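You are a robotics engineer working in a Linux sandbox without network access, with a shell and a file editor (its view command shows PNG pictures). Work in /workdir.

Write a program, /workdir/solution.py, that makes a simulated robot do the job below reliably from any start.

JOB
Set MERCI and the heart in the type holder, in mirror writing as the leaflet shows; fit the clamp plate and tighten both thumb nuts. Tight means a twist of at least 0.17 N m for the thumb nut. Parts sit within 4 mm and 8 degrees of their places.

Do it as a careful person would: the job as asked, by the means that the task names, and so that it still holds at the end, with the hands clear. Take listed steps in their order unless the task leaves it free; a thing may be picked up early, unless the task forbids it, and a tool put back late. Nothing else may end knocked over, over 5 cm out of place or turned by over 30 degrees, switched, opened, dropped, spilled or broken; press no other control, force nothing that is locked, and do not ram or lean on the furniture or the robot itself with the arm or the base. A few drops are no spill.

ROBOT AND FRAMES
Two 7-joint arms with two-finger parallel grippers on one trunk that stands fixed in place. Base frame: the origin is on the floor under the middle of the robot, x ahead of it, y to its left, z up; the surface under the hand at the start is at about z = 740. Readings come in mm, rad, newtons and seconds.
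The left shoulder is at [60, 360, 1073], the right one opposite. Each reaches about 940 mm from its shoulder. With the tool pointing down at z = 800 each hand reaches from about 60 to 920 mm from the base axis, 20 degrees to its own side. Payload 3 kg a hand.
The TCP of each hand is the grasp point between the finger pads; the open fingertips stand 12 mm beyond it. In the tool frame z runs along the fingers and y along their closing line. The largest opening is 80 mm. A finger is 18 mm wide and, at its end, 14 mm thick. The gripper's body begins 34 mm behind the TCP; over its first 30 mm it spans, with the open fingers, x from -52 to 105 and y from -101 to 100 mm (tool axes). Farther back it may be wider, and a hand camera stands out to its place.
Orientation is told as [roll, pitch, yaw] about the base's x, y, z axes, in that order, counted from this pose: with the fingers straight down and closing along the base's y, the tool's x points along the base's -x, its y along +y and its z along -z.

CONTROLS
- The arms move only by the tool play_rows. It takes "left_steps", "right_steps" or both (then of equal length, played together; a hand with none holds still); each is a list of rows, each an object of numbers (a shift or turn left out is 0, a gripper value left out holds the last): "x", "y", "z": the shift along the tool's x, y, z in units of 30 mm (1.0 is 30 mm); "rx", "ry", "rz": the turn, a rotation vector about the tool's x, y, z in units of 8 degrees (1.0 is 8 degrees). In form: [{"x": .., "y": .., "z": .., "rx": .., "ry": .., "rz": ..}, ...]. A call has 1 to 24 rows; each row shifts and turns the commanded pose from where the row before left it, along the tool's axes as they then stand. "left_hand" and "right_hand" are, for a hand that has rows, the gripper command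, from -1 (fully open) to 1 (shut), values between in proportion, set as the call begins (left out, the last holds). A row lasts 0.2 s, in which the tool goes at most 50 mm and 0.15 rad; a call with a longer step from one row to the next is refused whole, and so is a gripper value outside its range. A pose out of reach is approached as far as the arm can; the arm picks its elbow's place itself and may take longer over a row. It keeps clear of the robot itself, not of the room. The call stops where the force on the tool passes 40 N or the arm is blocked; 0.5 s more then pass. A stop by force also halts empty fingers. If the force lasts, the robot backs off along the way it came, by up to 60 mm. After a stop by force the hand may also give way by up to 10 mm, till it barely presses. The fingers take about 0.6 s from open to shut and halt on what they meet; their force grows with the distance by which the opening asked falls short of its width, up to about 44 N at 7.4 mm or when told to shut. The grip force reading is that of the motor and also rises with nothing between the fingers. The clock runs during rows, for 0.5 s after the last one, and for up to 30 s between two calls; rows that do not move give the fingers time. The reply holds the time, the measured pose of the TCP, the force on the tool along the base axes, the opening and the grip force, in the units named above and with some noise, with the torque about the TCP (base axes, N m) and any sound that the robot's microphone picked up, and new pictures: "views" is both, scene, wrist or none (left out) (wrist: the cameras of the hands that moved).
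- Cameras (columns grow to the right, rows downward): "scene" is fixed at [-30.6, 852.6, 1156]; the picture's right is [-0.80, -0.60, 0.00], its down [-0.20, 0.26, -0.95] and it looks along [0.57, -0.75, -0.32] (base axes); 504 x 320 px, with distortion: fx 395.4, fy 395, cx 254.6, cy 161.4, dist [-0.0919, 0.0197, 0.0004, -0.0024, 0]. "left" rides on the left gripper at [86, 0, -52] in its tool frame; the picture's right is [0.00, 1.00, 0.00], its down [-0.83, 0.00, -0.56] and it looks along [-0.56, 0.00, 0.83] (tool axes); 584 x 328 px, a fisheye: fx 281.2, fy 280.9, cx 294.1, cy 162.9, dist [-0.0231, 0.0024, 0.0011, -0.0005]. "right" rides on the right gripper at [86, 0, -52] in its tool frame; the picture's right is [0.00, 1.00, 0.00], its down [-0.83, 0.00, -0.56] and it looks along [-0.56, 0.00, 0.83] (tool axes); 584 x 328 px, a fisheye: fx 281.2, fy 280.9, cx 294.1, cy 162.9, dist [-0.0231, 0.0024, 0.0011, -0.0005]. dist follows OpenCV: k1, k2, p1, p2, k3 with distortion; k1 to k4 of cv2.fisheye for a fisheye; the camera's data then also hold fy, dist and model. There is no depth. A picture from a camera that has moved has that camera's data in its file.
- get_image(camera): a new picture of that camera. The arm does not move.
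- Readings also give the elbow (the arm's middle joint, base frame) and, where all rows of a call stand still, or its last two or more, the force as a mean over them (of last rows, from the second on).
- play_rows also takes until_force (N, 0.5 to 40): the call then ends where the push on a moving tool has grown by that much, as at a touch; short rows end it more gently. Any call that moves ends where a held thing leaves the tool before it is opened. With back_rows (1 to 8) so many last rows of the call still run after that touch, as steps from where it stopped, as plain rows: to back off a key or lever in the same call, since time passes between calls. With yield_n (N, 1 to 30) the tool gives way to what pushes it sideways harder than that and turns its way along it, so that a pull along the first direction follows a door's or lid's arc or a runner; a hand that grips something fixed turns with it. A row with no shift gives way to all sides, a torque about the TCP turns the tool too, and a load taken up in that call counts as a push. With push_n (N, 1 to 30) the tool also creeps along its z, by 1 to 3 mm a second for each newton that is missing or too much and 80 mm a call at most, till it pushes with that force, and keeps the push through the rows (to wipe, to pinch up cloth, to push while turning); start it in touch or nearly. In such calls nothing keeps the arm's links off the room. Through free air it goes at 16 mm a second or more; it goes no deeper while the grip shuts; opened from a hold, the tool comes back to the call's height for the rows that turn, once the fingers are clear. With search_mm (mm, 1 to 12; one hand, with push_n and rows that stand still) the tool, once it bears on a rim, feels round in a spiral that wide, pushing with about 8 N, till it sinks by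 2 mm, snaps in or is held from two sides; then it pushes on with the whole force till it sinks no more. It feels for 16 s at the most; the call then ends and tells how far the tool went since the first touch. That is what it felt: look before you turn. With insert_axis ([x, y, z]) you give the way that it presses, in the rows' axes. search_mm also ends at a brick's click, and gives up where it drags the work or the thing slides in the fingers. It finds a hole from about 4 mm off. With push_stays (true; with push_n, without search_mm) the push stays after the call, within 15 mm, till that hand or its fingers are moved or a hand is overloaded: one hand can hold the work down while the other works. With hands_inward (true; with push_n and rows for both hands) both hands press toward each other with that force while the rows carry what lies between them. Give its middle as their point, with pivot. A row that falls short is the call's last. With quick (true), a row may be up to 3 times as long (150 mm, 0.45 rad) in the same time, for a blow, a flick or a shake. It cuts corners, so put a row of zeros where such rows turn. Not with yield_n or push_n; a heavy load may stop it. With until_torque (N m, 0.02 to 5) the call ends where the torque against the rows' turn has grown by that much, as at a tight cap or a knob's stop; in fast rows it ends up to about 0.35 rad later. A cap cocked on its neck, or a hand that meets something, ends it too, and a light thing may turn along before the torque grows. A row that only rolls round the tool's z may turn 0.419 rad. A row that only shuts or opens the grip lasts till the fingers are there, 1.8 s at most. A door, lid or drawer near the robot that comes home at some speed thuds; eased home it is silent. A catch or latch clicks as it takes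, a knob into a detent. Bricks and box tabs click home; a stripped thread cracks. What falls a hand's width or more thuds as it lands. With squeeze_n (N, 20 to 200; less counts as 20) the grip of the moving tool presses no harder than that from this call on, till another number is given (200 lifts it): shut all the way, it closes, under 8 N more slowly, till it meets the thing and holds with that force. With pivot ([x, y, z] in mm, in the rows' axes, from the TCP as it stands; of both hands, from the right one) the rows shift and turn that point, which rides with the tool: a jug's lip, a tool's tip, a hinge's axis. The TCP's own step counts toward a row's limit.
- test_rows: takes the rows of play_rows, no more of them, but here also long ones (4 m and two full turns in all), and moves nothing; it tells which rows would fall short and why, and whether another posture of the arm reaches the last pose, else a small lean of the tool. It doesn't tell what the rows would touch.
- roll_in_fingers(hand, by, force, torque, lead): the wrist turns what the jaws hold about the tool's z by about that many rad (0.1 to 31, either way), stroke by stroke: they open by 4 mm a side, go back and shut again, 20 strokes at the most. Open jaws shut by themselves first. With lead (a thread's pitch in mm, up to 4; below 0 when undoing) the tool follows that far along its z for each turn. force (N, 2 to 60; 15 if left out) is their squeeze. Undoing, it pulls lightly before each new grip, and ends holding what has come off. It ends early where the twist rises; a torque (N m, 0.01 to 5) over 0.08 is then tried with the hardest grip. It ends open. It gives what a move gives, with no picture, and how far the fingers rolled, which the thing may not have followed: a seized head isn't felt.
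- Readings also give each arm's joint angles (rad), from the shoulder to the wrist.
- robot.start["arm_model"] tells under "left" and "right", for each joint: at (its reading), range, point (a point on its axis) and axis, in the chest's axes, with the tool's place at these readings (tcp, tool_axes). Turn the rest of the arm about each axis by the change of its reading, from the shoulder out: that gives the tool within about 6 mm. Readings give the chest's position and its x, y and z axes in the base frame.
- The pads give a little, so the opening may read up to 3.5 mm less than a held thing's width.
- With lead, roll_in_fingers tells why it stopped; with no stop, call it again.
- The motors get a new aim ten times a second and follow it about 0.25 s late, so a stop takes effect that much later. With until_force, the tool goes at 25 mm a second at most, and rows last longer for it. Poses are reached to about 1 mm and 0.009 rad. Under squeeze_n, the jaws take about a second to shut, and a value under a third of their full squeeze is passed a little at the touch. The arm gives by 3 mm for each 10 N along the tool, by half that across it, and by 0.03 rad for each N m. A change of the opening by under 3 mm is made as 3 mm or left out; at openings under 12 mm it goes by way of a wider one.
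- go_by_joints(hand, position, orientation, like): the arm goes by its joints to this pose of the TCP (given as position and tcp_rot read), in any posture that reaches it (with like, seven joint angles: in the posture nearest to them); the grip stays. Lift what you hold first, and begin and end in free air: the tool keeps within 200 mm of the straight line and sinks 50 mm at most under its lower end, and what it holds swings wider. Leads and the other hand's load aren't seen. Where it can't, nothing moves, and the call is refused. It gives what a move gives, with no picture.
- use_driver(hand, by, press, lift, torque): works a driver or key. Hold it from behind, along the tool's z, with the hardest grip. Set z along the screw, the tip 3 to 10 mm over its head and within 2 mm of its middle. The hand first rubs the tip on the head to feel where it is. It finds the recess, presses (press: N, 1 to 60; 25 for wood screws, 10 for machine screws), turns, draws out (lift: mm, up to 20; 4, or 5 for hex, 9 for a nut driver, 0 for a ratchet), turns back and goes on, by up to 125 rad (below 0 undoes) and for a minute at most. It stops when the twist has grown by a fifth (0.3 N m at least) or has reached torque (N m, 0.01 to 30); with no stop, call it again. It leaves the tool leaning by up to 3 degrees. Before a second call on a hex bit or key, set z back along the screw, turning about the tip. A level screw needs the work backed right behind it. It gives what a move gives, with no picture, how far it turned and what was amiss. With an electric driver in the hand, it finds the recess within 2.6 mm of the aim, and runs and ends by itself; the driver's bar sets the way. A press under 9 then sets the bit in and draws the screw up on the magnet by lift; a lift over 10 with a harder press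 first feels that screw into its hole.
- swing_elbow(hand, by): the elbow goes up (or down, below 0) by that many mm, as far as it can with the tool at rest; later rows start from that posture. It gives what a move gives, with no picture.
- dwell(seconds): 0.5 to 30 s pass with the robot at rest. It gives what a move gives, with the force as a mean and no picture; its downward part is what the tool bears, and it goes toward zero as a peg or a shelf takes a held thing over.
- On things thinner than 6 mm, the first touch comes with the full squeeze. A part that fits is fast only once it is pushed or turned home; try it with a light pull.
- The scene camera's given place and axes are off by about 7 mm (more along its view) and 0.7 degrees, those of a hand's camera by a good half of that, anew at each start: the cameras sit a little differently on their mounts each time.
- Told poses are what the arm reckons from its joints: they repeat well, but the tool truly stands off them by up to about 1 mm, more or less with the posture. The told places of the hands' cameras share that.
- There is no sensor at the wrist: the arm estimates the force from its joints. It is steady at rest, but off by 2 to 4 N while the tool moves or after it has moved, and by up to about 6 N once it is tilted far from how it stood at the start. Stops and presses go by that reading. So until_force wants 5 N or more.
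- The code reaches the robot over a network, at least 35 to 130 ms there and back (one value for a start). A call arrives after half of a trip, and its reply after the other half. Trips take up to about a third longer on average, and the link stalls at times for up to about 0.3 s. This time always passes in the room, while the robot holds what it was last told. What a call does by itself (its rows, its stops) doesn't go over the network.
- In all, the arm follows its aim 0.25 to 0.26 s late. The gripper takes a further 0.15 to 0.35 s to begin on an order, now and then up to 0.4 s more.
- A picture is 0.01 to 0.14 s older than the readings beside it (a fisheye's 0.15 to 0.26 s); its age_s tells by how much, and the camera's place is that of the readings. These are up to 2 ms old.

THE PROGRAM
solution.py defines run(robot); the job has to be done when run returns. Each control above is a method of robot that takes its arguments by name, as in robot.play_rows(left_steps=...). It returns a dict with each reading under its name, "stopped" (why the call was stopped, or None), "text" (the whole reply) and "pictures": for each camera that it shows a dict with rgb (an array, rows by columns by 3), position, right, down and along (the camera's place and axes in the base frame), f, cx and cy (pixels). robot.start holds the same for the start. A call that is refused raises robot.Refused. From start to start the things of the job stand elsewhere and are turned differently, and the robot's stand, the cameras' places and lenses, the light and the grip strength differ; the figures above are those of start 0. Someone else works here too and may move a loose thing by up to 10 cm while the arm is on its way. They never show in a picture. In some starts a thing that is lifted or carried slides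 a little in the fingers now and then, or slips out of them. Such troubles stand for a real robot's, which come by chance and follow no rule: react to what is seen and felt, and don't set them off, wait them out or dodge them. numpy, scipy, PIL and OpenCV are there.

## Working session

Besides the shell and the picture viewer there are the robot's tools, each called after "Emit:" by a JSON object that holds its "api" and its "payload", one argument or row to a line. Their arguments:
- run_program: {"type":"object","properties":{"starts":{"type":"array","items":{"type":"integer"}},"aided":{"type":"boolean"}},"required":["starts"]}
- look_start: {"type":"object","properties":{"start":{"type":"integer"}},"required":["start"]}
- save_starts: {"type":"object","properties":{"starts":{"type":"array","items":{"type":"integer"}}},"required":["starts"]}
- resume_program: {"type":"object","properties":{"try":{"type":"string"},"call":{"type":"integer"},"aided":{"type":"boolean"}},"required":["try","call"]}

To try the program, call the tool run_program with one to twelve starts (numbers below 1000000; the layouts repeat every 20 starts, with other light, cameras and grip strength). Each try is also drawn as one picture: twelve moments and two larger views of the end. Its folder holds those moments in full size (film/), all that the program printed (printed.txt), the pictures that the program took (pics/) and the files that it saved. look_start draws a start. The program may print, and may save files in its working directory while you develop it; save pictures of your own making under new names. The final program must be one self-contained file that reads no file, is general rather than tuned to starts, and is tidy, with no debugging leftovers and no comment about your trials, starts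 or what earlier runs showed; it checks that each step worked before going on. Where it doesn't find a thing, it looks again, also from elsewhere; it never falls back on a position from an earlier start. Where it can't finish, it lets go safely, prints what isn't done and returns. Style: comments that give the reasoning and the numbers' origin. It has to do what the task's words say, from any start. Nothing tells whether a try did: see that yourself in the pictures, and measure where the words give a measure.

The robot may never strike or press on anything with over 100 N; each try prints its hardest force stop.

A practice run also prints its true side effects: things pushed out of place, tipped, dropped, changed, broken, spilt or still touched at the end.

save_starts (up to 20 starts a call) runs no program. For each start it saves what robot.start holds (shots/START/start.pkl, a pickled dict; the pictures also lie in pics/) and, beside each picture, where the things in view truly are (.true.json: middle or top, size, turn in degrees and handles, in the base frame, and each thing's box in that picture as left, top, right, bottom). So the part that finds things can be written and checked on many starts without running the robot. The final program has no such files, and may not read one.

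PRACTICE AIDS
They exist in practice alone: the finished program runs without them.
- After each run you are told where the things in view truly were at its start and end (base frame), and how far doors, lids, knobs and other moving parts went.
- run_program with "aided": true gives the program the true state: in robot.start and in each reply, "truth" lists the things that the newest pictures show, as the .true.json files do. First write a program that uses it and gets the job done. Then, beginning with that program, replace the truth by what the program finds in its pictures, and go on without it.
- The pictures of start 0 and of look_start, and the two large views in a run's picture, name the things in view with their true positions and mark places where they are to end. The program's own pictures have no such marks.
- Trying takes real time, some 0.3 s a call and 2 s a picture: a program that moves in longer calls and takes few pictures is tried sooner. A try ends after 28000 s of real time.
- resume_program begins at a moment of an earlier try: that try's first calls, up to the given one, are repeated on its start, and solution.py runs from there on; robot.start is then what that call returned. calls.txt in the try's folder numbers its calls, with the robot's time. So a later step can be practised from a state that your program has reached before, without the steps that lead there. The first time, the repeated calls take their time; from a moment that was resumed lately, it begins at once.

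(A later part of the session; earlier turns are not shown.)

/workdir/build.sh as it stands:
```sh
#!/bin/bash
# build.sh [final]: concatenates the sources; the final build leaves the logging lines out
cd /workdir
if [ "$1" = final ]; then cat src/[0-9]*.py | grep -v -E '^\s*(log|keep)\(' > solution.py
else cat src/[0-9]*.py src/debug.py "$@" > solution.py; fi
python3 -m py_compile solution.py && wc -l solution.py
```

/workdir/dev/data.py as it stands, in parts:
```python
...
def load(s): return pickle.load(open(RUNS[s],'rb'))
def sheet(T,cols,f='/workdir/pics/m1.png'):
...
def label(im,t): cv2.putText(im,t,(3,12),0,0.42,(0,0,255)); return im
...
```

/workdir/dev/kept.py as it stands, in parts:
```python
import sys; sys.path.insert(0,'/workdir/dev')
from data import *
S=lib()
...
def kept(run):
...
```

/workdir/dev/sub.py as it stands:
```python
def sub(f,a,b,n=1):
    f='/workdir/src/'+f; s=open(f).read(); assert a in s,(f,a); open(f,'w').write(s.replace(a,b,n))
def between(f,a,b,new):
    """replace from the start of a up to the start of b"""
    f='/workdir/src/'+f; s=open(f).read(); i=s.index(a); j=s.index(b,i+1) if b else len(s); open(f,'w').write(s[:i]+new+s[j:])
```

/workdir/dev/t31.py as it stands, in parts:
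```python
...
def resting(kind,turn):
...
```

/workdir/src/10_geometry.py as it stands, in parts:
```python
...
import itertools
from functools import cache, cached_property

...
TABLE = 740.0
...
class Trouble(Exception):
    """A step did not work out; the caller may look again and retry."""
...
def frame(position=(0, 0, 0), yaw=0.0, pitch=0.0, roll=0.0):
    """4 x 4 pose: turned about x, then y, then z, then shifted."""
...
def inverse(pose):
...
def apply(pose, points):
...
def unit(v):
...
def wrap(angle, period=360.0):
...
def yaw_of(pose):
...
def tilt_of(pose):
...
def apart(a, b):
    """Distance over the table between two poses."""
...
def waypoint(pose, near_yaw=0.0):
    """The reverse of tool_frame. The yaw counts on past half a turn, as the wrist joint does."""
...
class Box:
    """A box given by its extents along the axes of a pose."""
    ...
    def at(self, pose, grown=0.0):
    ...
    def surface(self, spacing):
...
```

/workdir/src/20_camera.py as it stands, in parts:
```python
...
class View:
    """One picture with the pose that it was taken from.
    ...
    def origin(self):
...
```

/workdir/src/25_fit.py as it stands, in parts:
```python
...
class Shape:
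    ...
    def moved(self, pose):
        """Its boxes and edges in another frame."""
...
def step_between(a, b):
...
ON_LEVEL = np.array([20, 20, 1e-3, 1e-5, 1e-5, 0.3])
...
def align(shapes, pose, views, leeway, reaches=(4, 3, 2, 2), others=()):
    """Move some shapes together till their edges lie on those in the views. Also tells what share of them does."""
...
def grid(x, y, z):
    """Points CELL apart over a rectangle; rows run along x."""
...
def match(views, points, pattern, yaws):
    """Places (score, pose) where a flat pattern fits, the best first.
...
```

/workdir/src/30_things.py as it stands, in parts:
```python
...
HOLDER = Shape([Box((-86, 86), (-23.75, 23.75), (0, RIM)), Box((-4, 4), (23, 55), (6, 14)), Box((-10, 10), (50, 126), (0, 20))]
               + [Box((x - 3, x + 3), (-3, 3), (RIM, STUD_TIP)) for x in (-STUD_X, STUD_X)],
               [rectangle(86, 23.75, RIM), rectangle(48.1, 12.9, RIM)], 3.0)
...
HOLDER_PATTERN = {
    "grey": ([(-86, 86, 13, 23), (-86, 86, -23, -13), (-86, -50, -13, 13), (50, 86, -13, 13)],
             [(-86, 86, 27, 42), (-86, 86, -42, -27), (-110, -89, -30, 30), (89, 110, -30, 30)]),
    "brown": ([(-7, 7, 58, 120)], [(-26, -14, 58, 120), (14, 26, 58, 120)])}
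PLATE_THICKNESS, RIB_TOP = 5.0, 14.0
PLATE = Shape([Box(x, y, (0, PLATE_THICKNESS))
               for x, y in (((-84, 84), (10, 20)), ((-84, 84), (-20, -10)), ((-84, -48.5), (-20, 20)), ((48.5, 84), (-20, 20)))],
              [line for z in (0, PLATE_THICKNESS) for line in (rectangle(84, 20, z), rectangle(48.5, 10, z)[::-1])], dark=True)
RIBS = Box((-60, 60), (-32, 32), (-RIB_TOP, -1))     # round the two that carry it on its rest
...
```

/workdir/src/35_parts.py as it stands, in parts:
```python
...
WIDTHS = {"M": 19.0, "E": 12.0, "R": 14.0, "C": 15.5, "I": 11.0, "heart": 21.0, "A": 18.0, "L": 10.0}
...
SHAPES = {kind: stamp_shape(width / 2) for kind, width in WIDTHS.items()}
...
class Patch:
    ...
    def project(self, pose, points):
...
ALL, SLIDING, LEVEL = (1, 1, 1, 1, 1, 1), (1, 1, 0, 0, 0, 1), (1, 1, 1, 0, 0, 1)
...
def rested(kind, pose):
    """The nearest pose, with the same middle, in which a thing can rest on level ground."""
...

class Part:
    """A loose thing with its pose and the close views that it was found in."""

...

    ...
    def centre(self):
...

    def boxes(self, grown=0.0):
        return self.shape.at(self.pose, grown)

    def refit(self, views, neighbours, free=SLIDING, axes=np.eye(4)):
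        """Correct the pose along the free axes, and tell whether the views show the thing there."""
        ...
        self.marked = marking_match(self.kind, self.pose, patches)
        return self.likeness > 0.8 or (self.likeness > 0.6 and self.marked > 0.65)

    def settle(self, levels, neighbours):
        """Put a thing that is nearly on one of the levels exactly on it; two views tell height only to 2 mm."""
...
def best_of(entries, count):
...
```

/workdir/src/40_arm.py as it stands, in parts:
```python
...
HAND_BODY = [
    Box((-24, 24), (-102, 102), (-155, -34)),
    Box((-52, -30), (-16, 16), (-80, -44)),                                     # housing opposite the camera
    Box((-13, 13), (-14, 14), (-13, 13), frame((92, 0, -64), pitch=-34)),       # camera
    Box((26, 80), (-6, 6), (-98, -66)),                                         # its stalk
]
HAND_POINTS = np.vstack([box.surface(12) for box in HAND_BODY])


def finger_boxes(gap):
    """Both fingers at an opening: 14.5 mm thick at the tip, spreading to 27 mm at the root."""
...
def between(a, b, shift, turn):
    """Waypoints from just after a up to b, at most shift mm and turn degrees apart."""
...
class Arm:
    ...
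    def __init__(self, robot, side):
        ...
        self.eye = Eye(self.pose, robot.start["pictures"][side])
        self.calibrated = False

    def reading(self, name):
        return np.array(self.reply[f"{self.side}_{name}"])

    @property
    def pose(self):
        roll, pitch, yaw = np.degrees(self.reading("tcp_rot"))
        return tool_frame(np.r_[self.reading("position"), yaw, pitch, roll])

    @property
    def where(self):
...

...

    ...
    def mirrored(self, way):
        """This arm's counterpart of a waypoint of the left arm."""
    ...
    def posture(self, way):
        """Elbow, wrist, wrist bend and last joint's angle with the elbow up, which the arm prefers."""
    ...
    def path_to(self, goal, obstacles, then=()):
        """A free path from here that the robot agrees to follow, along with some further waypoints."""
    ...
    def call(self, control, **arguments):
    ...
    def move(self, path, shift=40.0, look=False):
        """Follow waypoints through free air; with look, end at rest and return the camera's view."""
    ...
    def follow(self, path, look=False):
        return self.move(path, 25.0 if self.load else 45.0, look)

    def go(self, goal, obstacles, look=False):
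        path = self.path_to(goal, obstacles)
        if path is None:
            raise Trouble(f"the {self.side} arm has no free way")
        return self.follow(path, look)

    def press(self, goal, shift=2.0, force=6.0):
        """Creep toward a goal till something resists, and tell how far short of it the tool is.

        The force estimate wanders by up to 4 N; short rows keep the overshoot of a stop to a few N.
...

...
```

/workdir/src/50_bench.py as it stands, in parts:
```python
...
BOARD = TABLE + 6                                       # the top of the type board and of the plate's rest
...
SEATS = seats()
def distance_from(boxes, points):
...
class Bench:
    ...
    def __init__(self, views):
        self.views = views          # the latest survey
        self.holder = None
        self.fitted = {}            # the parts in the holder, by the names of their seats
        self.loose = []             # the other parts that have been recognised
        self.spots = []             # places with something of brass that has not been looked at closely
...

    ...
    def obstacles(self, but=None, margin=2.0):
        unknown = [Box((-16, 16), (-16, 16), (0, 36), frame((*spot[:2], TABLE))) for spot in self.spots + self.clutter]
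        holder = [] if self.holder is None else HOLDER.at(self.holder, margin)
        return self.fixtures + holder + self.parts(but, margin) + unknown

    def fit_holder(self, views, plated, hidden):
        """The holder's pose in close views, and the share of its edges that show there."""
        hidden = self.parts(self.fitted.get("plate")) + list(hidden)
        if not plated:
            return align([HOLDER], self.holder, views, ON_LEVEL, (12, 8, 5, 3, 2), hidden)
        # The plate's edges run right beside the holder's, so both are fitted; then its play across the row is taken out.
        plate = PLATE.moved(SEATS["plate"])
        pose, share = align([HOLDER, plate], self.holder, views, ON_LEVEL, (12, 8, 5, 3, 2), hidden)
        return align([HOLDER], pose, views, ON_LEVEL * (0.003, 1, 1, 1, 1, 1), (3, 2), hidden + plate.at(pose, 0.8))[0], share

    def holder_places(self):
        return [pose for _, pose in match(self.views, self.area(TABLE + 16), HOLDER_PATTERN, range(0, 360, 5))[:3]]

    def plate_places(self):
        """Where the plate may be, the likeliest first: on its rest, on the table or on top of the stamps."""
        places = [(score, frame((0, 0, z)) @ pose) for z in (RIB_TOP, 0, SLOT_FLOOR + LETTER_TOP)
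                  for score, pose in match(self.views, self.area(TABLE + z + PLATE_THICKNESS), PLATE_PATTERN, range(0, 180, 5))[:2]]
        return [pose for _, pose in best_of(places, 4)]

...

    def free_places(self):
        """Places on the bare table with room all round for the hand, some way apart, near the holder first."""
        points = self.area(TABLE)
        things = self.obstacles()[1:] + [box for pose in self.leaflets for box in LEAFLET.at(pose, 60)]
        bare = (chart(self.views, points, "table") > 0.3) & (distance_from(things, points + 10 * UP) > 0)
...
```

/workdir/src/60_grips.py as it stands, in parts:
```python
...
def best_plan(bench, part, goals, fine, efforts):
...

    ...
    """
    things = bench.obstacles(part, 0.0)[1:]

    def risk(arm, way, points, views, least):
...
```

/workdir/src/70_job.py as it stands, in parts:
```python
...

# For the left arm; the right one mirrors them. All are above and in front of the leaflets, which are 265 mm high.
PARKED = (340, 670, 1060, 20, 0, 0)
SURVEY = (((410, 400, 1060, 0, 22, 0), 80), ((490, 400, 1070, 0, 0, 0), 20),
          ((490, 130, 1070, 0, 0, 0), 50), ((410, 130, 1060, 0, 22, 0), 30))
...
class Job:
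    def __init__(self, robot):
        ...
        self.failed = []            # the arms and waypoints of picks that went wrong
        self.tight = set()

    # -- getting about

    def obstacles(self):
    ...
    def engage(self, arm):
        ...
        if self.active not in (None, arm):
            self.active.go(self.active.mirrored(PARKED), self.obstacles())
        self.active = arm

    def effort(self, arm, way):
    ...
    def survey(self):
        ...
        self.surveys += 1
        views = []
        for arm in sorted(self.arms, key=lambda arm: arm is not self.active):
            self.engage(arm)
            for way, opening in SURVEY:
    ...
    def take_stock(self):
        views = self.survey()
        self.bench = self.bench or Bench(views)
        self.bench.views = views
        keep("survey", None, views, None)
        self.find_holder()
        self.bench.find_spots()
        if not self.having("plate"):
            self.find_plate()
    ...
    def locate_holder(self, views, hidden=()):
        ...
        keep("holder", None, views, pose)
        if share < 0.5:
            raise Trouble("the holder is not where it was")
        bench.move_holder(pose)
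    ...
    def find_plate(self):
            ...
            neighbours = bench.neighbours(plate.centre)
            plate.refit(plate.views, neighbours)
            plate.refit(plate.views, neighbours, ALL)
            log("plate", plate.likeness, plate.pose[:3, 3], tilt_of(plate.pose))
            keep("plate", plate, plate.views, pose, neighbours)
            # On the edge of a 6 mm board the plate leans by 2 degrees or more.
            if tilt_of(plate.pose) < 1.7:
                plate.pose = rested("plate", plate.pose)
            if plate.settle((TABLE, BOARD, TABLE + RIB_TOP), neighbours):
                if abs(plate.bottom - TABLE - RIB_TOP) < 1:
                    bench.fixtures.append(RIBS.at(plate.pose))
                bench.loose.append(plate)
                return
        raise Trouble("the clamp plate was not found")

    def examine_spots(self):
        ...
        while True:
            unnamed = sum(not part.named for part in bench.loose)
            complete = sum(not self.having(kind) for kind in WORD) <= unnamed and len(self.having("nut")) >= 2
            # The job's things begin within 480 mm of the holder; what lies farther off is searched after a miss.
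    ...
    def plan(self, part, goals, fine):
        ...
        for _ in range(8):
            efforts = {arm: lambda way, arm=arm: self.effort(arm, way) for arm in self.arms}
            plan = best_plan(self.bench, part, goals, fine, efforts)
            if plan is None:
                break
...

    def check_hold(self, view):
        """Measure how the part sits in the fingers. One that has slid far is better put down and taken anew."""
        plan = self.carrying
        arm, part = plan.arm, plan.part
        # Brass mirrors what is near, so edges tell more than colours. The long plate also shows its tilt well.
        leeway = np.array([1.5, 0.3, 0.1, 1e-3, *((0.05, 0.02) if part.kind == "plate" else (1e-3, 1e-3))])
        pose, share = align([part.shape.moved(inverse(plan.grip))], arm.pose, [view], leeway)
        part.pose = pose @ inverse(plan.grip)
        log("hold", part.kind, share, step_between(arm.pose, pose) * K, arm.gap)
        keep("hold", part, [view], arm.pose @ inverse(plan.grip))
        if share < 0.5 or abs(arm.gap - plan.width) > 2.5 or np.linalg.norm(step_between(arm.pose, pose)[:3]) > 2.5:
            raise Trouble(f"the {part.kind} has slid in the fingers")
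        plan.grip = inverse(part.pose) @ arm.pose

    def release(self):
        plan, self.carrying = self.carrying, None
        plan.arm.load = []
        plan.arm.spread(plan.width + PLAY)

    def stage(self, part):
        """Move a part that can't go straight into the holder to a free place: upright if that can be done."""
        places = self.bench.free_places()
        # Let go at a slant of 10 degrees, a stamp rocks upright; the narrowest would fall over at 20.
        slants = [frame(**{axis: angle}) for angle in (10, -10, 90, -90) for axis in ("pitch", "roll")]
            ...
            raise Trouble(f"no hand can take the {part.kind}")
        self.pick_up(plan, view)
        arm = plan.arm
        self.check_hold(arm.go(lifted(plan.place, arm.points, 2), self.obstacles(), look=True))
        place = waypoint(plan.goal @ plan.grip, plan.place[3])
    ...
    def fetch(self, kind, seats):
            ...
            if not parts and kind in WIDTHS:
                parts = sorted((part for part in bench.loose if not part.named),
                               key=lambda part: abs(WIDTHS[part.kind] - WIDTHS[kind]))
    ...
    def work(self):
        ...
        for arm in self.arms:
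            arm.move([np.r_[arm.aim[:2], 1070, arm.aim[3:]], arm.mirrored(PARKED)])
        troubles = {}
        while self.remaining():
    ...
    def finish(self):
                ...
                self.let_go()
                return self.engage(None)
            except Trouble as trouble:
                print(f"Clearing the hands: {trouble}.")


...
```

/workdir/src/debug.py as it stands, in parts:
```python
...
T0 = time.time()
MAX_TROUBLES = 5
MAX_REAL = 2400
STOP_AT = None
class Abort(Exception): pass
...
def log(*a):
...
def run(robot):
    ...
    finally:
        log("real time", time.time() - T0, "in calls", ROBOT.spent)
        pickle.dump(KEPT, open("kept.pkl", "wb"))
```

```bash
cd /workdir && cat > dev/t34.py <<'EOF'
from mock import *
def metal(v): return np.maximum(v.grey, v.dark*(1-v.table))
S.View.metal=property(metal)
P2={'metal':S.HOLDER_PATTERN['grey'],'brown':S.HOLDER_PATTERN['brown']}
for run in sys.argv[1].split(','):
  for k in kept(run):
    if k['tag']!='survey': continue
    V=k['V']; pts=S.grid((200,820),(-800,800),756)
    tr=[t for v in V for t in v.truth or () if t['name']=='type holder']
    if not tr: continue
    t=tr[0]; c=S.apply(S.frame(t['centre'],t['yaw']),(0,-50.7,0))
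    out=[]
    for P in (S.HOLDER_PATTERN,P2):
        m=S.match(V,pts,P,range(0,360,5))
        good=[s for s,p in m if np.hypot(*(p[:2,3]-c[:2]))<12 and abs(S.wrap(S.yaw_of(p)-t['yaw']))<8]; bad=[s for s,p in m if np.hypot(*(p[:2,3]-c[:2]))>=12]
        out.append('%.2f / %.2f'%(max(good+[0]),max(bad+[0])))
    print(k['run'],k['n'],c[:2].round(),out,flush=True)
EOF
python3 dev/t34.py 021
```

```text
021_start0 26 [429. 101.] ['0.77 / 0.45', '0.77 / 0.45']
021_start0 129 [429. 101.] ['0.77 / 0.45', '0.77 / 0.45']
021_start0 215 [429. 101.] ['0.76 / 0.43', '0.76 / 0.42']
021_start0 276 [429. 101.] ['0.75 / 0.44', '0.75 / 0.44']
021_start0 381 [429. 101.] ['0.73 / 0.45', '0.73 / 0.45']
021_start11 26 [570.  34.] ['0.64 / 0.45', '0.64 / 0.44']
021_start11 259 [571.  34.] ['0.34 / 0.46', '0.49 / 0.46']
021_start11 290 [571.  34.] ['0.35 / 0.42', '0.49 / 0.41']
021_start11 325 [571.  34.] ['0.38 / 0.44', '0.52 / 0.44']
021_start12 26 [383.  75.] ['0.62 / 0.41', '0.62 / 0.41']
021_start13 26 [415.  -2.] ['0.84 / 0.43', '0.84 / 0.42']
021_start13 185 [415.  -2.] ['0.80 / 0.44', '0.80 / 0.43']
021_start13 257 [415.  -3.] ['0.85 / 0.43', '0.85 / 0.42']
021_start13 420 [415.  -3.] ['0.85 / 0.44', '0.85 / 0.43']
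021_start13 559 [415.  -3.] ['0.81 / 0.45', '0.81 / 0.44']
021_start15 26 [429. -15.] ['0.85 / 0.52', '0.85 / 0.52']
021_start15 299 [423. -28.] ['0.59 / 0.55', '0.68 / 0.54']
021_start17 26 [398.  69.] ['0.72 / 0.42', '0.72 / 0.41']
021_start17 121 [398.  69.] ['0.76 / 0.45', '0.76 / 0.45']
021_start17 276 [399.  66.] ['0.68 / 0.38', '0.69 / 0.38']
021_start17 311 [399.  66.] ['0.67 / 0.42', '0.68 / 0.42']
021_start17 342 [399.  66.] ['0.69 / 0.45', '0.70 / 0.45']
021_start19 26 [534.  57.] ['0.72 / 0.45', '0.72 / 0.44']
021_start19 271 [533.  59.] ['0.47 / 0.45', '0.56 / 0.45']
021_start3 26 [ 426. -133.] ['0.77 / 0.52', '0.77 / 0.50']
021_start3 125 [ 426. -133.] ['0.76 / 0.52', '0.76 / 0.49']
021_start3 197 [ 426. -134.] ['0.77 / 0.51', '0.77 / 0.50']
021_start3 323 [ 426. -136.] ['0.74 / 0.52', '0.75 / 0.50']
021_start3 417 [ 424. -147.] ['0.73 / 0.52', '0.73 / 0.50']
021_start5 26 [ 634. -190.] ['0.61 / 0.36', '0.61 / 0.36']
021_start5 151 [ 636. -190.] ['0.59 / 0.39', '0.59 / 0.38']
021_start5 231 [ 636. -190.] ['0.57 / 0.35', '0.58 / 0.35']
021_start5 311 [ 636. -190.] ['0.55 / 0.37', '0.56 / 0.37']
021_start5 492 [ 636. -190.] ['0.38 / 0.32', '0.51 / 0.33']
021_start7 26 [265. -77.] ['0.70 / 0.46', '0.70 / 0.50']
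021_start8 26 [ 536. -133.] ['0.73 / 0.36', '0.73 / 0.36']
021_start8 179 [ 537. -131.] ['0.67 / 0.35', '0.68 / 0.35']
```

```bash
cd /workdir && python3 - <<'EOF'
import re
s=open('dev/t34.py').read()
s=s.replace("for P in (S.HOLDER_PATTERN,P2):","for P in (P2,P3,P4):").replace("for run in sys","""S.View.other=property(lambda v:1-v.table)
S.View.other2=property(lambda v:(1-v.table)*(1-v.wood))
P3={'other':S.HOLDER_PATTERN['grey'],'brown':S.HOLDER_PATTERN['brown']}
P4={'other2':([(-86,86,-23,23)],S.HOLDER_PATTERN['grey'][1]),'brown':S.HOLDER_PATTERN['brown']}
for run in sys""").replace("(-800,800)","(-420,420)")
open('dev/t34.py','w').write(s)
EOF
python3 dev/t34.py 021 | cut -c10-; python3 - <<'EOF'
import json,glob,numpy as np
R=[]
for n in range(20):
    T={}
    for f in glob.glob('/workdir/shots/%d/pics/*.true.json'%n):
        d=json.load(open(f)); d=d if isinstance(d,list) else d.get('things',d)
        for t in d: T[t['name']]=t
    h=T.get('type holder'); R.append(h and h['centre'][:2])
print(R)
EOF
```

```text
0 26 [429. 101.] ['0.77 / 0.36', '0.77 / 0.36', '0.77 / 0.33']
0 129 [429. 101.] ['0.77 / 0.36', '0.77 / 0.36', '0.77 / 0.31']
0 215 [429. 101.] ['0.76 / 0.36', '0.78 / 0.36', '0.77 / 0.33']
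0 276 [429. 101.] ['0.75 / 0.37', '0.77 / 0.36', '0.76 / 0.33']
0 381 [429. 101.] ['0.73 / 0.36', '0.75 / 0.37', '0.75 / 0.33']
11 26 [570.  34.] ['0.64 / 0.38', '0.64 / 0.38', '0.66 / 0.29']
11 259 [571.  34.] ['0.49 / 0.27', '0.55 / 0.38', '0.59 / 0.27']
11 290 [571.  34.] ['0.49 / 0.28', '0.53 / 0.36', '0.56 / 0.26']
11 325 [571.  34.] ['0.53 / 0.28', '0.57 / 0.38', '0.60 / 0.26']
12 26 [383.  75.] ['0.61 / 0.34', '0.57 / 0.35', '0.61 / 0.26']
13 26 [415.  -2.] ['0.85 / 0.42', '0.85 / 0.43', '0.85 / 0.43']
13 185 [415.  -2.] ['0.81 / 0.44', '0.83 / 0.38', '0.81 / 0.43']
13 257 [415.  -3.] ['0.84 / 0.41', '0.85 / 0.40', '0.83 / 0.43']
13 420 [415.  -3.] ['0.84 / 0.43', '0.86 / 0.39', '0.84 / 0.44']
13 559 [415.  -3.] ['0.81 / 0.44', '0.84 / 0.39', '0.82 / 0.44']
15 26 [429. -15.] ['0.85 / 0.52', '0.85 / 0.54', '0.85 / 0.54']
15 299 [423. -28.] ['0.69 / 0.54', '0.78 / 0.52', '0.79 / 0.54']
17 26 [398.  69.] ['0.72 / 0.37', '0.72 / 0.36', '0.73 / 0.27']
17 121 [398.  69.] ['0.77 / 0.35', '0.77 / 0.38', '0.78 / 0.28']
17 276 [399.  66.] ['0.69 / 0.36', '0.71 / 0.33', '0.69 / 0.27']
17 311 [399.  66.] ['0.68 / 0.37', '0.71 / 0.36', '0.69 / 0.27']
17 342 [399.  66.] ['0.71 / 0.36', '0.75 / 0.37', '0.74 / 0.28']
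19 26 [534.  57.] ['0.74 / 0.41', '0.73 / 0.39', '0.74 / 0.33']
19 271 [533.  59.] ['0.57 / 0.28', '0.68 / 0.37', '0.70 / 0.27']
3 26 [ 426. -133.] ['0.78 / 0.50', '0.78 / 0.47', '0.78 / 0.48']
3 125 [ 426. -133.] ['0.75 / 0.49', '0.75 / 0.46', '0.75 / 0.47']
3 197 [ 426. -134.] ['0.77 / 0.50', '0.78 / 0.47', '0.78 / 0.48']
3 323 [ 426. -136.] ['0.76 / 0.51', '0.78 / 0.47', '0.77 / 0.48']
3 417 [ 424. -147.] ['0.72 / 0.49', '0.76 / 0.47', '0.74 / 0.48']
5 26 [ 634. -190.] ['0.61 / 0.31', '0.61 / 0.39', '0.62 / 0.31']
5 151 [ 636. -190.] ['0.59 / 0.30', '0.63 / 0.41', '0.63 / 0.31']
5 231 [ 636. -190.] ['0.58 / 0.30', '0.63 / 0.37', '0.63 / 0.31']
5 311 [ 636. -190.] ['0.55 / 0.31', '0.61 / 0.39', '0.60 / 0.31']
5 492 [ 636. -190.] ['0.51 / 0.30', '0.54 / 0.39', '0.58 / 0.30']
7 26 [265. -77.] ['0.70 / 0.50', '0.70 / 0.39', '0.71 / 0.41']
8 26 [ 536. -133.] ['0.73 / 0.35', '0.73 / 0.38', '0.74 / 0.35']
8 179 [ 537. -131.] ['0.67 / 0.30', '0.73 / 0.39', '0.72 / 0.30']
[[425.0, 50.0], [544.0, -11.0], [589.0, -143.0], [477.0, -137.0], [463.0, 32.0], [637.0, -139.0], [412.0, -98.0], [316.0, -73.0], [486.0, -122.0], [485.0, 63.0], [424.0, 84.0], [559.0, 84.0], [332.0, 72.0], [466.0, 2.0], [599.0, -95.0], [480.0, -15.0], [516.0, -15.0], [448.0, 75.0], [544.0, 6.0], [483.0, 58.0]]
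```

```bash
cd /workdir && cat > dev/t35.py <<'EOF'
from mock import *
T=[]
for k in kept('021'):
    if k['tag']=='examine' and k['kind']=='I':
        for v in k['V']:
            tr=[t for t in v.truth or () if t['name']=='letter i stamp']
            if not tr: continue
            t=tr[0]; c=np.array(t['centre']); 
            if c[2]<750 or np.linalg.norm(c-k['pose'][:3,3])>25: continue
            d=S.unit(v.origin-c); loc=S.frame(yaw=-t['yaw'])[:3,:3]@d
            if abs(loc[1])<0.35: continue
            p=np.round(v.project(c)); im=cv2.getRectSubPix(np.ascontiguousarray(v.rgb[:,:,::-1]),(81,81),tuple(map(float,p))); im=cv2.resize(im,None,fx=3,fy=3,interpolation=cv2.INTER_CUBIC)
            T.append((loc[1],label(im,'%s y%.2f'%(k['run'][9:],loc[1]))))
T=[t for _,t in sorted(T,key=lambda t:t[0])][:15]
sheet(T,5)
EOF
python3 dev/t35.py
```

```text
(no output)
```

View /workdir/pics/m1.png

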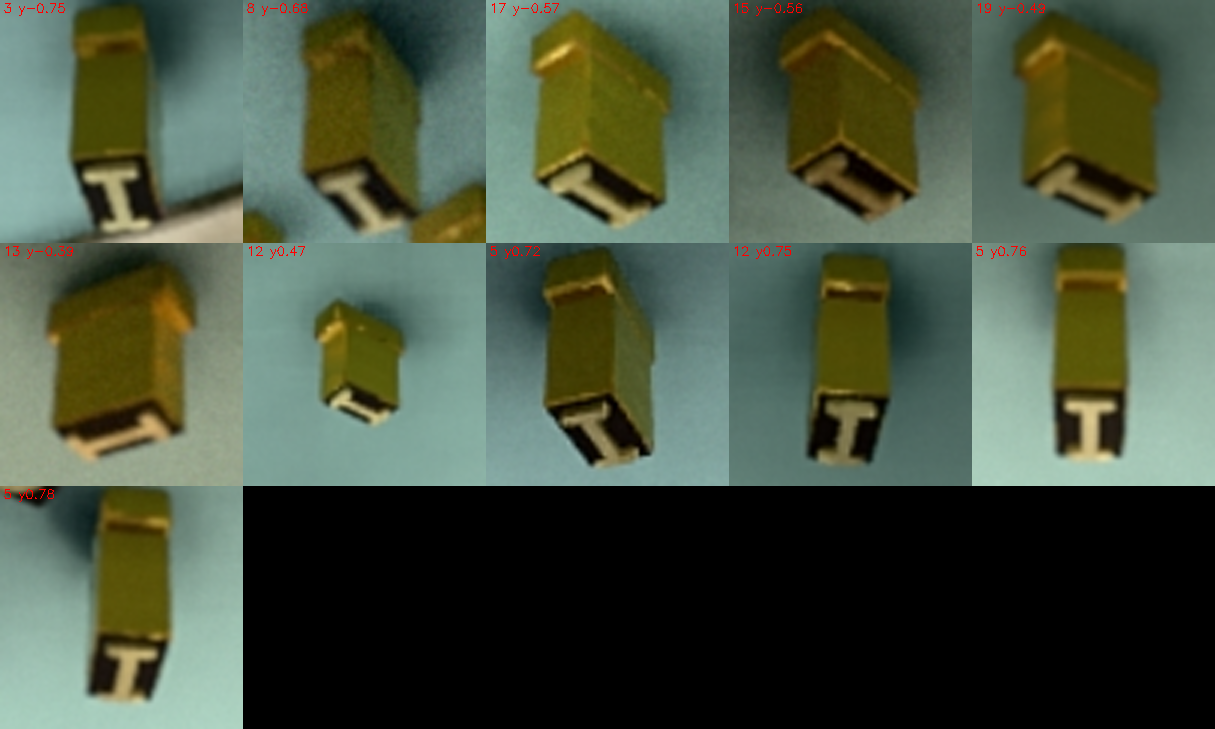

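```bash
cd /workdir && cat > dev/edit1.py <<'EOF'
import sys; sys.path.insert(0,'/workdir/dev')
from sub import *
# materials and holder pattern
sub('20_camera.py','''    @property
    def grey(self):''','''    @property
    def other(self):
        return (1 - self.table) * (1 - self.wood)

    @property
    def grey(self):''')
sub('30_things.py','''    "grey": ([(-86, 86, 13, 23), (-86, 86, -23, -13), (-86, -50, -13, 13), (50, 86, -13, 13)],
             [(-86, 86, 27, 42), (-86, 86, -42, -27), (-110, -89, -30, 30), (89, 110, -30, 30)]),''',
'''    "other": ([(-86, 86, -23, 23)], [(-86, 86, 27, 42), (-86, 86, -42, -27), (-110, -89, -30, 30), (89, 110, -30, 30)]),''')
# acceptance of parts
sub('35_parts.py','return self.likeness > 0.8 or (self.likeness > 0.6 and self.marked > 0.65)','return self.likeness + 0.3 * max(0, self.marked) > 0.8')
sub('35_parts.py','''class Part:
    """A loose''','''def resting(kind, turn):
    """A turned thing, shifted so that it touches the origin's level with its middle over the origin."""
    part = Part(kind, turn)
    return frame((*-part.centre[:2], -part.bottom)) @ turn


class Part:
    """A loose''')
# arm: elbow and posture
sub('40_arm.py','''        self.calibrated = False
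''','''        self.calibrated = False
        self.parked_joints = None
''')
sub('40_arm.py','''        return self.move(path, 25.0 if self.load else 45.0, look)
''','''        view = self.move(path, 25.0 if self.load else 45.0, look)
        # An elbow that had to swing out stays there, where the room and the other arm are in its way.
        if self.reading("elbow")[2] < self.posture(self.aim)[0][2] - 40:
            self.call("swing_elbow", hand=self.side, by=300)
        return view
''')
sub('40_arm.py','''    def press(self, goal''','''    def park(self, obstacles):
        """Go to the side and into the usual posture, since the shoulder joints can wind toward their stops."""
        goal = self.mirrored(PARKED)
        self.follow(self.path_to(goal, obstacles) or [np.r_[self.aim[:2], goal[2], self.aim[3:]]])
        if self.parked_joints is None:
            self.parked_joints = self.reading("joint angles")
        if np.abs(self.aim - goal).max() > 5 or np.abs(self.reading("joint angles") - self.parked_joints).max() > 0.5:
            log("unwind", self.side, self.aim, self.reading("joint angles") * 10)
            self.call("go_by_joints", hand=self.side, position=goal[:3].tolist(),
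                      orientation=np.radians(goal[:2:-1]).tolist(), like=self.parked_joints.tolist())
            self.aim = waypoint(self.pose)

    def press(self, goal''')
sub('40_arm.py','''HAND_POINTS = np.vstack([box.surface(12) for box in HAND_BODY])
''','''HAND_POINTS = np.vstack([box.surface(12) for box in HAND_BODY])
# The left hand's waiting place, which the right one mirrors: well above the leaflets, which are 265 mm high.
PARKED = (340, 670, 1120, 20, 0, 0)
''')
sub('70_job.py','''# For the left arm; the right one mirrors them. All are above and in front of the leaflets, which are 265 mm high.
PARKED = (340, 670, 1060, 20, 0, 0)
''','''# Waypoints and openings of the left hand, above and in front of the leaflets; the right one mirrors them.
''')
sub('70_job.py','self.active.go(self.active.mirrored(PARKED), self.obstacles())','self.active.park(self.obstacles())')
sub('70_job.py','''        views = []
        for arm in sorted(self.arms, key=lambda arm: arm is not self.active):
''','''        self.engage(None)
        views = []
        for arm in self.arms:
''')
sub('70_job.py','''            arm.move([np.r_[arm.aim[:2], 1070, arm.aim[3:]], arm.mirrored(PARKED)])
''','''            arm.move([np.r_[arm.aim[:2], PARKED[2], arm.aim[3:]]])
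            arm.park([])
''')
# bench: holder search, keep-outs, ribs
between('50_bench.py','    def holder_places(self):','    def plate_places','''    def holder_places(self):
        """Where the holder may be, the likeliest first. It is on the work place before the robot, and moves little."""
        points = grid((self.front, self.front + 560), (-420, 420), TABLE + 16)
        places = [(score + 0.2 * (self.holder is not None and apart(pose, self.holder) < 130), pose)
                  for score, pose in match(self.views, points, HOLDER_PATTERN, range(0, 360, 5))]
        return [pose for _, pose in best_of(places, 3)]

''')
sub('50_bench.py','''        self.holder = None
''','''        self.holder = None
        self.ribs = []
''')
sub('50_bench.py','''        holder = [] if self.holder is None else HOLDER.at(self.holder, margin)
        return self.fixtures + holder + self.parts(but, margin) + unknown
''','''        if self.holder is None:
            return self.fixtures
        return self.fixtures + self.ribs + HOLDER.at(self.holder, margin) + self.parts(but, margin) + unknown + [
            # The work places to either side hold things up to 140 mm high, 730 mm or more from the holder.
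            Box((0, 1500), y + self.holder[1, 3], (0, TABLE + 160)) for y in np.array([(-2000, -680), (680, 2000)])]
''')
between('50_bench.py','    def fit_holder','    def holder_places','''    def fit_holder(self, views, plated, hidden):
        """The holder's pose in close views, and the share of its edges that show there."""
        hidden = self.parts(self.fitted.get("plate")) + list(hidden)
        # The plate's edges run right beside the holder's, so both are fitted together.
        plate = PLATE.moved(SEATS["plate"])
        # Only its short ends show a shift along the slot, so the fit also begins 8 mm to either side.
        fits = [align([HOLDER] + plated * [plate], self.holder @ frame((x, 0, 0)), views, ON_LEVEL, (12, 8, 5, 3, 2), hidden)
                for x in (0, -8, 8)]
        pose, share = max(fits, key=lambda fit: fit[1] - 0.01 * apart(fit[0], self.holder))
        if plated:
            # The plate has some play across the row.
            pose, _ = align([HOLDER], pose, views, ON_LEVEL * (0.003, 1, 1, 1, 1, 1), (3, 2), hidden + plate.at(pose, 0.8))
        return pose, share

''')
sub('70_job.py','''        if share < 0.5:
            raise Trouble("the holder is not''','''        if share < 0.4:
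            raise Trouble("the holder is not''')
# plate
between('70_job.py','            plate.refit(plate.views, neighbours)\n','        raise Trouble("the clamp plate was not found")','''            plate.refit(plate.views, neighbours)
            plate.refit(plate.views, neighbours, ALL)
            flat = Part("plate", rested("plate", plate.pose), plate.views)
            flat.settle((TABLE, BOARD, TABLE + RIB_TOP), neighbours)
            log("plate", plate.likeness, flat.likeness, plate.pose[:3, 3], flat.pose[:3, 3], tilt_of(plate.pose))
            # It is taken to lean on something only where that fits clearly better.
            plate = plate if plate.likeness > flat.likeness + 0.12 else flat
            keep("plate", plate, plate.views, pose, neighbours)
            if plate.likeness > 0.6:
                if plate is flat and abs(plate.bottom - TABLE - RIB_TOP) < 1:
                    bench.ribs = bench.ribs or [RIBS.at(plate.pose)]
                bench.loose.append(plate)
                return
''')
# staging
between('70_job.py','    def stage(self, part):','        self.pick_up(plan, view)\n        arm = plan.arm\n','''    def stagings(self, part):
        """Lists of poses on the free table for a part: upright, else lying where it can be stood up next."""
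        bench, kind = self.bench, part.kind
        places = bench.free_places(part)

        def poses(turn):
            return [frame(place, yaw) @ resting(kind, turn) for place in places for yaw in range(0, 360, 30)]

        # Let go at a slant of 10 degrees, a stamp rocks upright; the narrowest would fall over at 20.
        slants = [frame(**{axis: angle}) for angle in (10, -10) for axis in ("pitch", "roll")]
        upright = [poses(turn) for turn in [frame()] + slants * (kind in WIDTHS)]
        yield from upright
        for spin in range(0, 360, 90) if kind in WIDTHS else ():
            lying = poses(frame(pitch=90) @ frame(yaw=spin))
            if best_plan(bench, part, lying, False, self.efforts):
                # A stamp can't be stood up from behind: its face has to point roughly at the robot or sideways.
                yield [pose for pose in lying[:60] if pose[0, 2] < 0.6
                       and any(best_plan(bench, Part(kind, pose), goals, False, self.efforts) for goals in upright)]

    def stage(self, part):
        """Move a part that can't go straight into the holder to a free place."""
        for goals in self.stagings(part):
            plan, view = self.plan(part, goals, False)
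            if plan:
                break
        else:
            raise Trouble(f"no hand can take the {part.kind}")
''')
sub('70_job.py','''            efforts = {arm: lambda way, arm=arm: self.effort(arm, way) for arm in self.arms}
            plan = best_plan(self.bench, part, goals, fine, efforts)
''','''            plan = best_plan(self.bench, part, goals, fine, self.efforts)
''')
sub('70_job.py','''        self.tight = set()

''','''        self.efforts = {arm: partial(self.effort, arm) for arm in self.arms}
        self.tight = set()

''')
sub('10_geometry.py','from functools import cache, cached_property','from functools import cache, cached_property, partial')
sub('60_grips.py','''    things = bench.obstacles(part, 0.0)[1:]
''','''    if not goals:
        return None
    things = bench.obstacles(part, 0.0)[1:]
''')
sub('50_bench.py','def free_places(self):','def free_places(self, but):')
sub('50_bench.py','things = self.obstacles()[1:] +','things = self.obstacles(but)[1:] +')
# hold check
between('70_job.py','    def check_hold','    def release','''    def check_hold(self, view):
        """Measure how the part sits in the fingers."""
        plan = self.carrying
        arm, part = plan.arm, plan.part
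        # Brass mirrors what is near, so edges tell more than colours.
        shape = part.shape.moved(inverse(plan.grip))
        if part.kind == "plate":
            # It is long enough to show its depth and tilt in one view.
            leeways = [np.array([1.5, 0.3, 1.5, 1e-3, 0.05, 0.02])] * 3
        else:
            # A small part is a little off along the pads, or has slid down them: one view can't tell both at once.
            leeways = [np.array([x, 0.3, z, 1e-3, 1e-3, 1e-3]) for x, z in ((1.5, 0.1), (0.2, 1.5), (0.2, 1.5))]
        fits = [align([shape], arm.pose @ frame((0, 0, z)), [view], leeway) for z, leeway in zip((0, 2, 4), leeways)]
        pose, share = max(fits, key=lambda fit: fit[1] + 0.05 * (fit is fits[0]))
        part.pose = pose @ inverse(plan.grip)
        log("hold", part.kind, share, step_between(arm.pose, pose) * K, arm.gap)
        keep("hold", part, [view], arm.pose @ inverse(plan.grip))
        if share < 0.4 or abs(arm.gap - plan.width) > 2.5 or np.linalg.norm(step_between(arm.pose, pose)[:3]) > 4.5:
            raise Trouble(f"the {part.kind} has slid in the fingers")
        plan.grip = inverse(part.pose) @ arm.pose
        arm.load = part.shape.at(inverse(plan.grip))

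''')
sub('70_job.py','''        bench = self.bench
        for _ in range(5):
            parts = sorted(''','''        bench = self.bench
        for part in list(bench.loose):
            if part.kind != kind and distance_from(HOLDER.at(bench.holder)[:1], part.centre) < 16 and part.bottom > BOARD + 3:
                self.stage(part)        # it has fallen into the holder or onto it
        for _ in range(5):
            parts = sorted(''')
sub('70_job.py','''            unnamed = sum(not part.named for part in bench.loose)
''','''            unnamed = sum(part.hidden for part in bench.loose)
''')
sub('70_job.py','''(part for part in bench.loose if not part.named),''','''(part for part in bench.loose if part.hidden),''')
sub('35_parts.py','''    def boxes(self, grown=0.0):''','''    @property
    def hidden(self):
        """Whether it is a stamp that has to be stood up before its letter can be read."""
        return not self.named and tilt_of(self.pose) > 30

    def boxes(self, grown=0.0):''')
EOF
python3 dev/edit1.py && ./build.sh && cat > dev/t36.py <<'EOF'
from mock import *
Kk=np.r_[1,1,1,57.3,57.3,57.3]
for k in kept(sys.argv[1]):
    if k['tag']=='plate':
        V=k['V']; p=S.Part('plate',k['ref'],V); p.refit(V,k['B']); p.refit(V,k['B'],S.ALL)
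        f=S.Part('plate',S.rested('plate',p.pose),V); f.settle((740,746,754),k['B'])
        print(k['run'],'plate %.2f %.2f'%(p.likeness,f.likeness),p.pose[:3,3],f.pose[:3,3],'%.1f'%S.tilt_of(p.pose))
    if k['tag']!='hold': continue
    v=k['V'][0]; tool=v.tool; shape=S.SHAPES[k['kind']].moved(S.inverse(tool)@k['ref'])
    L=[np.array([1.5, 0.3, 1.5, 1e-3, 0.05, 0.02])] * 3 if k['kind']=='plate' else [np.array([x, 0.3, z, 1e-3, 1e-3, 1e-3]) for x, z in ((1.5, 0.1), (0.2, 1.5), (0.2, 1.5))]
    fits=[S.align([shape],tool@S.frame((0,0,z)),[v],l) for z,l in zip((0,2,4),L)]
    best=max(fits,key=lambda f:f[1]+0.05*(f is fits[0]))
    if best is not fits[0] or best[1]<0.6 or k['kind']=='plate': print(k['run'][9:],k['n'],k['kind'],' | '.join('%s%.2f x%5.1f z%5.1f r%5.1f'%('*' if f is best else ' ',f[1],*(S.step_between(tool,f[0])*Kk)[[0,2,4]]) for f in fits))
EOF
python3 dev/t36.py 021
```

```text
1962 solution.py
021_start0 plate 0.87 0.86 [ 399.3 -195.6  753.5] [ 399.3 -195.2  754. ] 0.7
0 169 E  0.63 x  0.1 z  0.0 r -0.0 | *0.78 x -0.2 z  0.8 r -0.0 |  0.12 x -0.0 z  4.5 r -0.0
0 243 R  0.31 x -0.2 z  0.0 r -0.0 |  0.69 x -0.2 z  3.3 r -0.0 | *0.80 x -0.3 z  3.6 r -0.0
0 338 C  0.81 x  0.2 z  0.1 r -0.0 | *0.96 x -0.2 z  0.6 r -0.0 |  0.41 x -0.0 z  2.6 r -0.0
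021_start11 plate 0.97 0.95 [ 592.8 -164.8  754.3] [ 592.9 -164.6  754. ] 1.3
11 207 plate *0.86 x  0.3 z  0.1 r -0.8 |  0.86 x  0.3 z  0.1 r -0.7 |  0.86 x  0.3 z  0.2 r -0.7
11 209 plate *0.84 x  0.0 z  0.1 r  0.1 |  0.84 x  0.0 z  0.1 r  0.1 |  0.84 x  0.0 z  0.1 r  0.1
11 224 nut *0.52 x -0.7 z  0.0 r  0.0 |  0.52 x -0.1 z  0.9 r  0.0 |  0.08 x -0.0 z  3.4 r -0.0
11 226 nut *0.55 x -0.3 z  0.0 r  0.0 |  0.56 x -0.1 z  1.3 r  0.0 |  0.15 x  0.0 z  4.8 r -0.0
021_start12 plate 0.88 0.88 [ 433.1 -133.   753.4] [ 433.1 -133.2  754. ] 0.6
12 152 R  0.66 x -0.0 z  0.0 r -0.0 | *0.77 x -0.1 z  0.3 r -0.0 |  0.30 x -0.0 z  4.6 r -0.0
12 170 C  0.88 x -0.1 z  0.1 r -0.0 | *0.97 x -0.3 z  0.4 r -0.0 |  0.56 x -0.1 z  2.0 r -0.0
12 172 C  0.53 x  2.0 z  0.0 r -0.0 | *0.90 x -0.3 z  3.0 r -0.0 |  0.89 x -0.3 z  3.1 r -0.0
12 230 plate *0.86 x -2.1 z  0.8 r  0.2 |  0.86 x -2.1 z  0.8 r  0.2 |  0.86 x -2.1 z  0.8 r  0.2
12 232 plate *0.86 x -2.5 z  0.8 r  0.8 |  0.86 x -2.5 z  0.8 r  0.8 |  0.86 x -2.5 z  0.8 r  0.8
12 253 nut  0.77 x  0.1 z  0.0 r  0.0 | *0.89 x -0.2 z  0.5 r  0.0 |  0.10 x -0.0 z  4.0 r  0.0
12 270 nut  0.67 x  0.3 z  0.1 r  0.0 | *0.79 x -0.2 z  0.5 r  0.0 |  0.08 x  0.0 z  4.0 r -0.0
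021_start13 plate 0.86 0.87 [ 505.2 -291.8  753.4] [ 505.1 -292.   754. ] 0.8
13 211 C  0.73 x  0.1 z  0.1 r -0.0 | *0.80 x -0.2 z  0.4 r -0.0 |  0.45 x  0.0 z  3.3 r  0.0
13 288 I  0.70 x  1.4 z  0.1 r -0.0 | *0.82 x -0.1 z  1.4 r -0.0 |  0.48 x  0.0 z  2.7 r -0.0
021_start15 plate 0.91 0.90 [ 468.1 -274.7  753.3] [ 468.1 -275.1  754. ] 0.1
15 103 M  0.85 x -0.1 z  0.1 r -0.0 | *0.92 x -0.3 z  0.4 r -0.0 |  0.41 x -0.0 z  4.3 r -0.0
15 226 plate *0.88 x -0.9 z  0.1 r -0.4 |  0.88 x -0.9 z  0.1 r -0.4 |  0.88 x -0.9 z  0.1 r -0.4
15 228 plate *0.84 x -0.1 z  0.1 r  0.1 |  0.84 x -0.1 z  0.1 r  0.2 |  0.85 x -0.1 z  0.1 r  0.2
021_start17 plate 0.90 0.81 [ 424.9 -171.7  753.6] [ 424.8 -171.4  754. ] 3.5
17 239 heart  0.76 x -0.1 z  0.1 r -0.0 | *0.85 x -0.3 z  0.5 r -0.0 |  0.57 x -0.1 z  2.2 r  0.0
021_start17 plate 0.96 0.77 [ 424.8 -171.8  752.4] [ 424.7 -171.5  754. ] 0.5
021_start19 plate 0.98 0.97 [ 574.9 -211.9  753.7] [ 574.9 -211.8  754. ] 1.2
19 163 I  0.81 x -0.0 z  0.1 r -0.0 | *0.92 x -0.2 z  0.3 r -0.0 |  0.23 x -0.0 z  3.9 r -0.0
19 202 plate *0.83 x  0.1 z  0.7 r -0.4 |  0.83 x  0.1 z  0.7 r -0.4 |  0.83 x  0.1 z  0.7 r -0.4
19 204 plate *0.86 x -0.1 z  0.3 r  0.5 |  0.88 x -0.1 z  0.4 r  0.5 |  0.86 x -0.1 z  0.4 r  0.4
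19 221 nut *0.60 x  0.0 z  0.1 r  0.0 |  0.60 x -0.2 z  0.8 r  0.0 |  0.23 x  0.0 z  4.1 r  0.0
19 236 nut *0.57 x -0.2 z  0.0 r -0.0 |  0.48 x -0.0 z  1.2 r -0.0 |  0.07 x  0.0 z  4.0 r -0.0
19 238 nut *0.59 x -0.0 z  0.0 r -0.0 |  0.47 x -0.1 z  1.2 r  0.0 |  0.08 x -0.0 z  3.9 r  0.0
19 291 nut  0.73 x -0.3 z  0.1 r  0.0 | *0.82 x -0.3 z  0.4 r  0.0 |  0.09 x -0.0 z  3.6 r  0.0
19 293 nut  0.73 x  0.1 z  0.1 r  0.0 | *0.86 x -0.2 z  0.5 r  0.0 |  0.11 x  0.0 z  3.9 r -0.0
021_start3 plate 0.81 0.79 [ 443.2 -373.6  752.6] [ 443.3 -374.2  754. ] 0.2
3 92 M  0.35 x  0.3 z  0.0 r -0.0 | *0.84 x -0.1 z  3.1 r -0.0 |  0.84 x -0.1 z  3.1 r -0.0
3 164 E  0.43 x  1.4 z  0.0 r -0.0 | *0.90 x  0.0 z  3.8 r  0.0 |  0.88 x -0.0 z  3.9 r  0.0
3 361 plate *0.81 x -0.0 z  0.3 r -0.1 |  0.79 x -0.1 z  0.4 r -0.0 |  0.76 x -0.1 z  0.5 r  0.1
3 363 plate *0.92 x -0.7 z  3.0 r  0.3 |  0.89 x -0.8 z  3.1 r  0.5 |  0.89 x -0.8 z  3.1 r  0.5
3 373 plate *0.91 x -0.3 z  2.6 r -1.3 |  0.87 x -0.5 z  3.0 r -1.0 |  0.86 x -0.5 z  3.2 r -0.8
3 385 plate *0.70 x -0.0 z  0.1 r  2.9 |  0.69 x  0.5 z  0.3 r  3.0 |  0.69 x  1.0 z  0.6 r  3.1
021_start3 plate 0.79 0.79 [ 444.5 -377.2  754.3] [ 444.6 -377.1  754. ] 1.5
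3 435 plate *0.83 x -0.1 z  0.1 r -0.5 |  0.83 x -0.2 z  0.1 r -0.4 |  0.84 x -0.2 z  0.1 r -0.4
3 437 plate *0.76 x -0.1 z  0.1 r  0.1 |  0.76 x -0.1 z  0.1 r  0.1 |  0.76 x -0.1 z  0.1 r  0.2
021_start5 plate 0.98 0.88 [ 705.9 -388.7  753.2] [ 705.8 -388.6  754. ] 1.8
021_start5 plate 0.96 0.80 [ 706.1 -388.2  753.2] [ 706. -388.  754.] 1.6
5 114 E *0.50 x  0.1 z  0.0 r -0.0 |  0.33 x -0.1 z  2.9 r -0.0 |  0.47 x -0.0 z  5.4 r -0.0
5 425 heart  0.57 x  1.1 z  0.1 r -0.0 |  0.77 x -0.3 z  1.6 r -0.0 | *0.81 x -0.3 z  1.8 r -0.0
5 440 plate *0.83 x -0.2 z  0.7 r  0.2 |  0.82 x -0.2 z  0.8 r  0.2 |  0.82 x -0.2 z  0.8 r  0.2
5 442 plate *0.65 x -0.3 z  0.6 r  0.3 |  0.64 x -0.3 z  0.6 r  0.3 |  0.51 x  5.1 z  1.1 r  0.8
5 457 nut *0.50 x  0.2 z -0.0 r -0.0 |  0.50 x  0.0 z  0.1 r -0.0 |  0.11 x  0.0 z  4.9 r -0.0
5 459 nut *0.48 x -0.4 z  0.0 r  0.0 |  0.09 x  0.0 z  2.9 r -0.0 |  0.19 x  0.0 z  4.8 r  0.0
021_start7 plate 0.87 0.88 [ 372.6 -303.7  753.5] [ 372.8 -303.8  754. ] 1.0
021_start8 plate 0.92 0.82 [ 650.  -346.3  753.2] [ 650.  -346.1  754. ] 2.1
8 112 E  0.53 x  2.4 z  0.0 r -0.0 | *0.62 x  0.0 z  1.6 r -0.0 |  0.28 x -0.0 z  3.7 r  0.0
8 130 R  0.68 x  0.1 z  0.0 r -0.0 | *0.75 x -0.1 z  0.4 r -0.0 |  0.29 x -0.0 z  4.3 r -0.0
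8 148 C  0.31 x -2.2 z  0.0 r -0.0 | *0.80 x -0.1 z  3.2 r -0.0 |  0.80 x -0.2 z  3.2 r -0.0
8 251 plate *0.87 x -1.0 z  2.4 r  0.2 |  0.87 x -1.0 z  2.5 r  0.2 |  0.88 x -1.0 z  2.5 r  0.2
8 253 plate *0.80 x -0.6 z  2.4 r  2.1 |  0.79 x -0.6 z  2.5 r  2.1 |  0.79 x -0.6 z  2.5 r  2.2
8 272 nut  0.63 x -0.1 z  0.1 r  0.0 | *0.82 x -0.3 z  0.5 r  0.0 |  0.18 x  0.0 z  4.5 r  0.0
```

```bash
cd /workdir && cat > dev/edit2.py <<'EOF'
import sys; sys.path.insert(0,'/workdir/dev')
from sub import *
sub('70_job.py','flat.likeness + 0.12','flat.likeness + 0.2')
sub('70_job.py','fit[1] + 0.05 * (fit is fits[0])','fit[1] + 0.15 * (fit is fits[0])')
sub('40_arm.py','''        path = self.path_to(goal, obstacles)
        if path is None:
            raise Trouble(f"the {self.side} arm has no free way")
        return self.follow(path, look)
''','''        path = self.path_to(goal, obstacles)
        if path is None:
            self.park(obstacles)
            path = self.path_to(goal, obstacles)
        if path is None:
            raise Trouble(f"the {self.side} arm has no free way")
        return self.follow(path, look)
''')
sub('40_arm.py','''            self.call("swing_elbow"''','''            log("swing", self.side, self.aim, self.reading("elbow"), self.posture(self.aim)[0])
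            self.call("swing_elbow"''')
sub('debug.py','STOP_AT = None','STOP_AT = "tighten"')
sub('debug.py','MAX_TROUBLES = 5','MAX_TROUBLES = 6')
sub('debug.py','log("real time", time.time() - T0, "in calls", ROBOT.spent)','import resource; log("real time", time.time() - T0, "in calls", ROBOT.spent, "MB", resource.getrusage(resource.RUSAGE_SELF).ru_maxrss // 1000)')
EOF
python3 dev/edit2.py && ./build.sh && python3 -m pyflakes solution.py 2>/dev/null | head
```

```text
1966 solution.py
```

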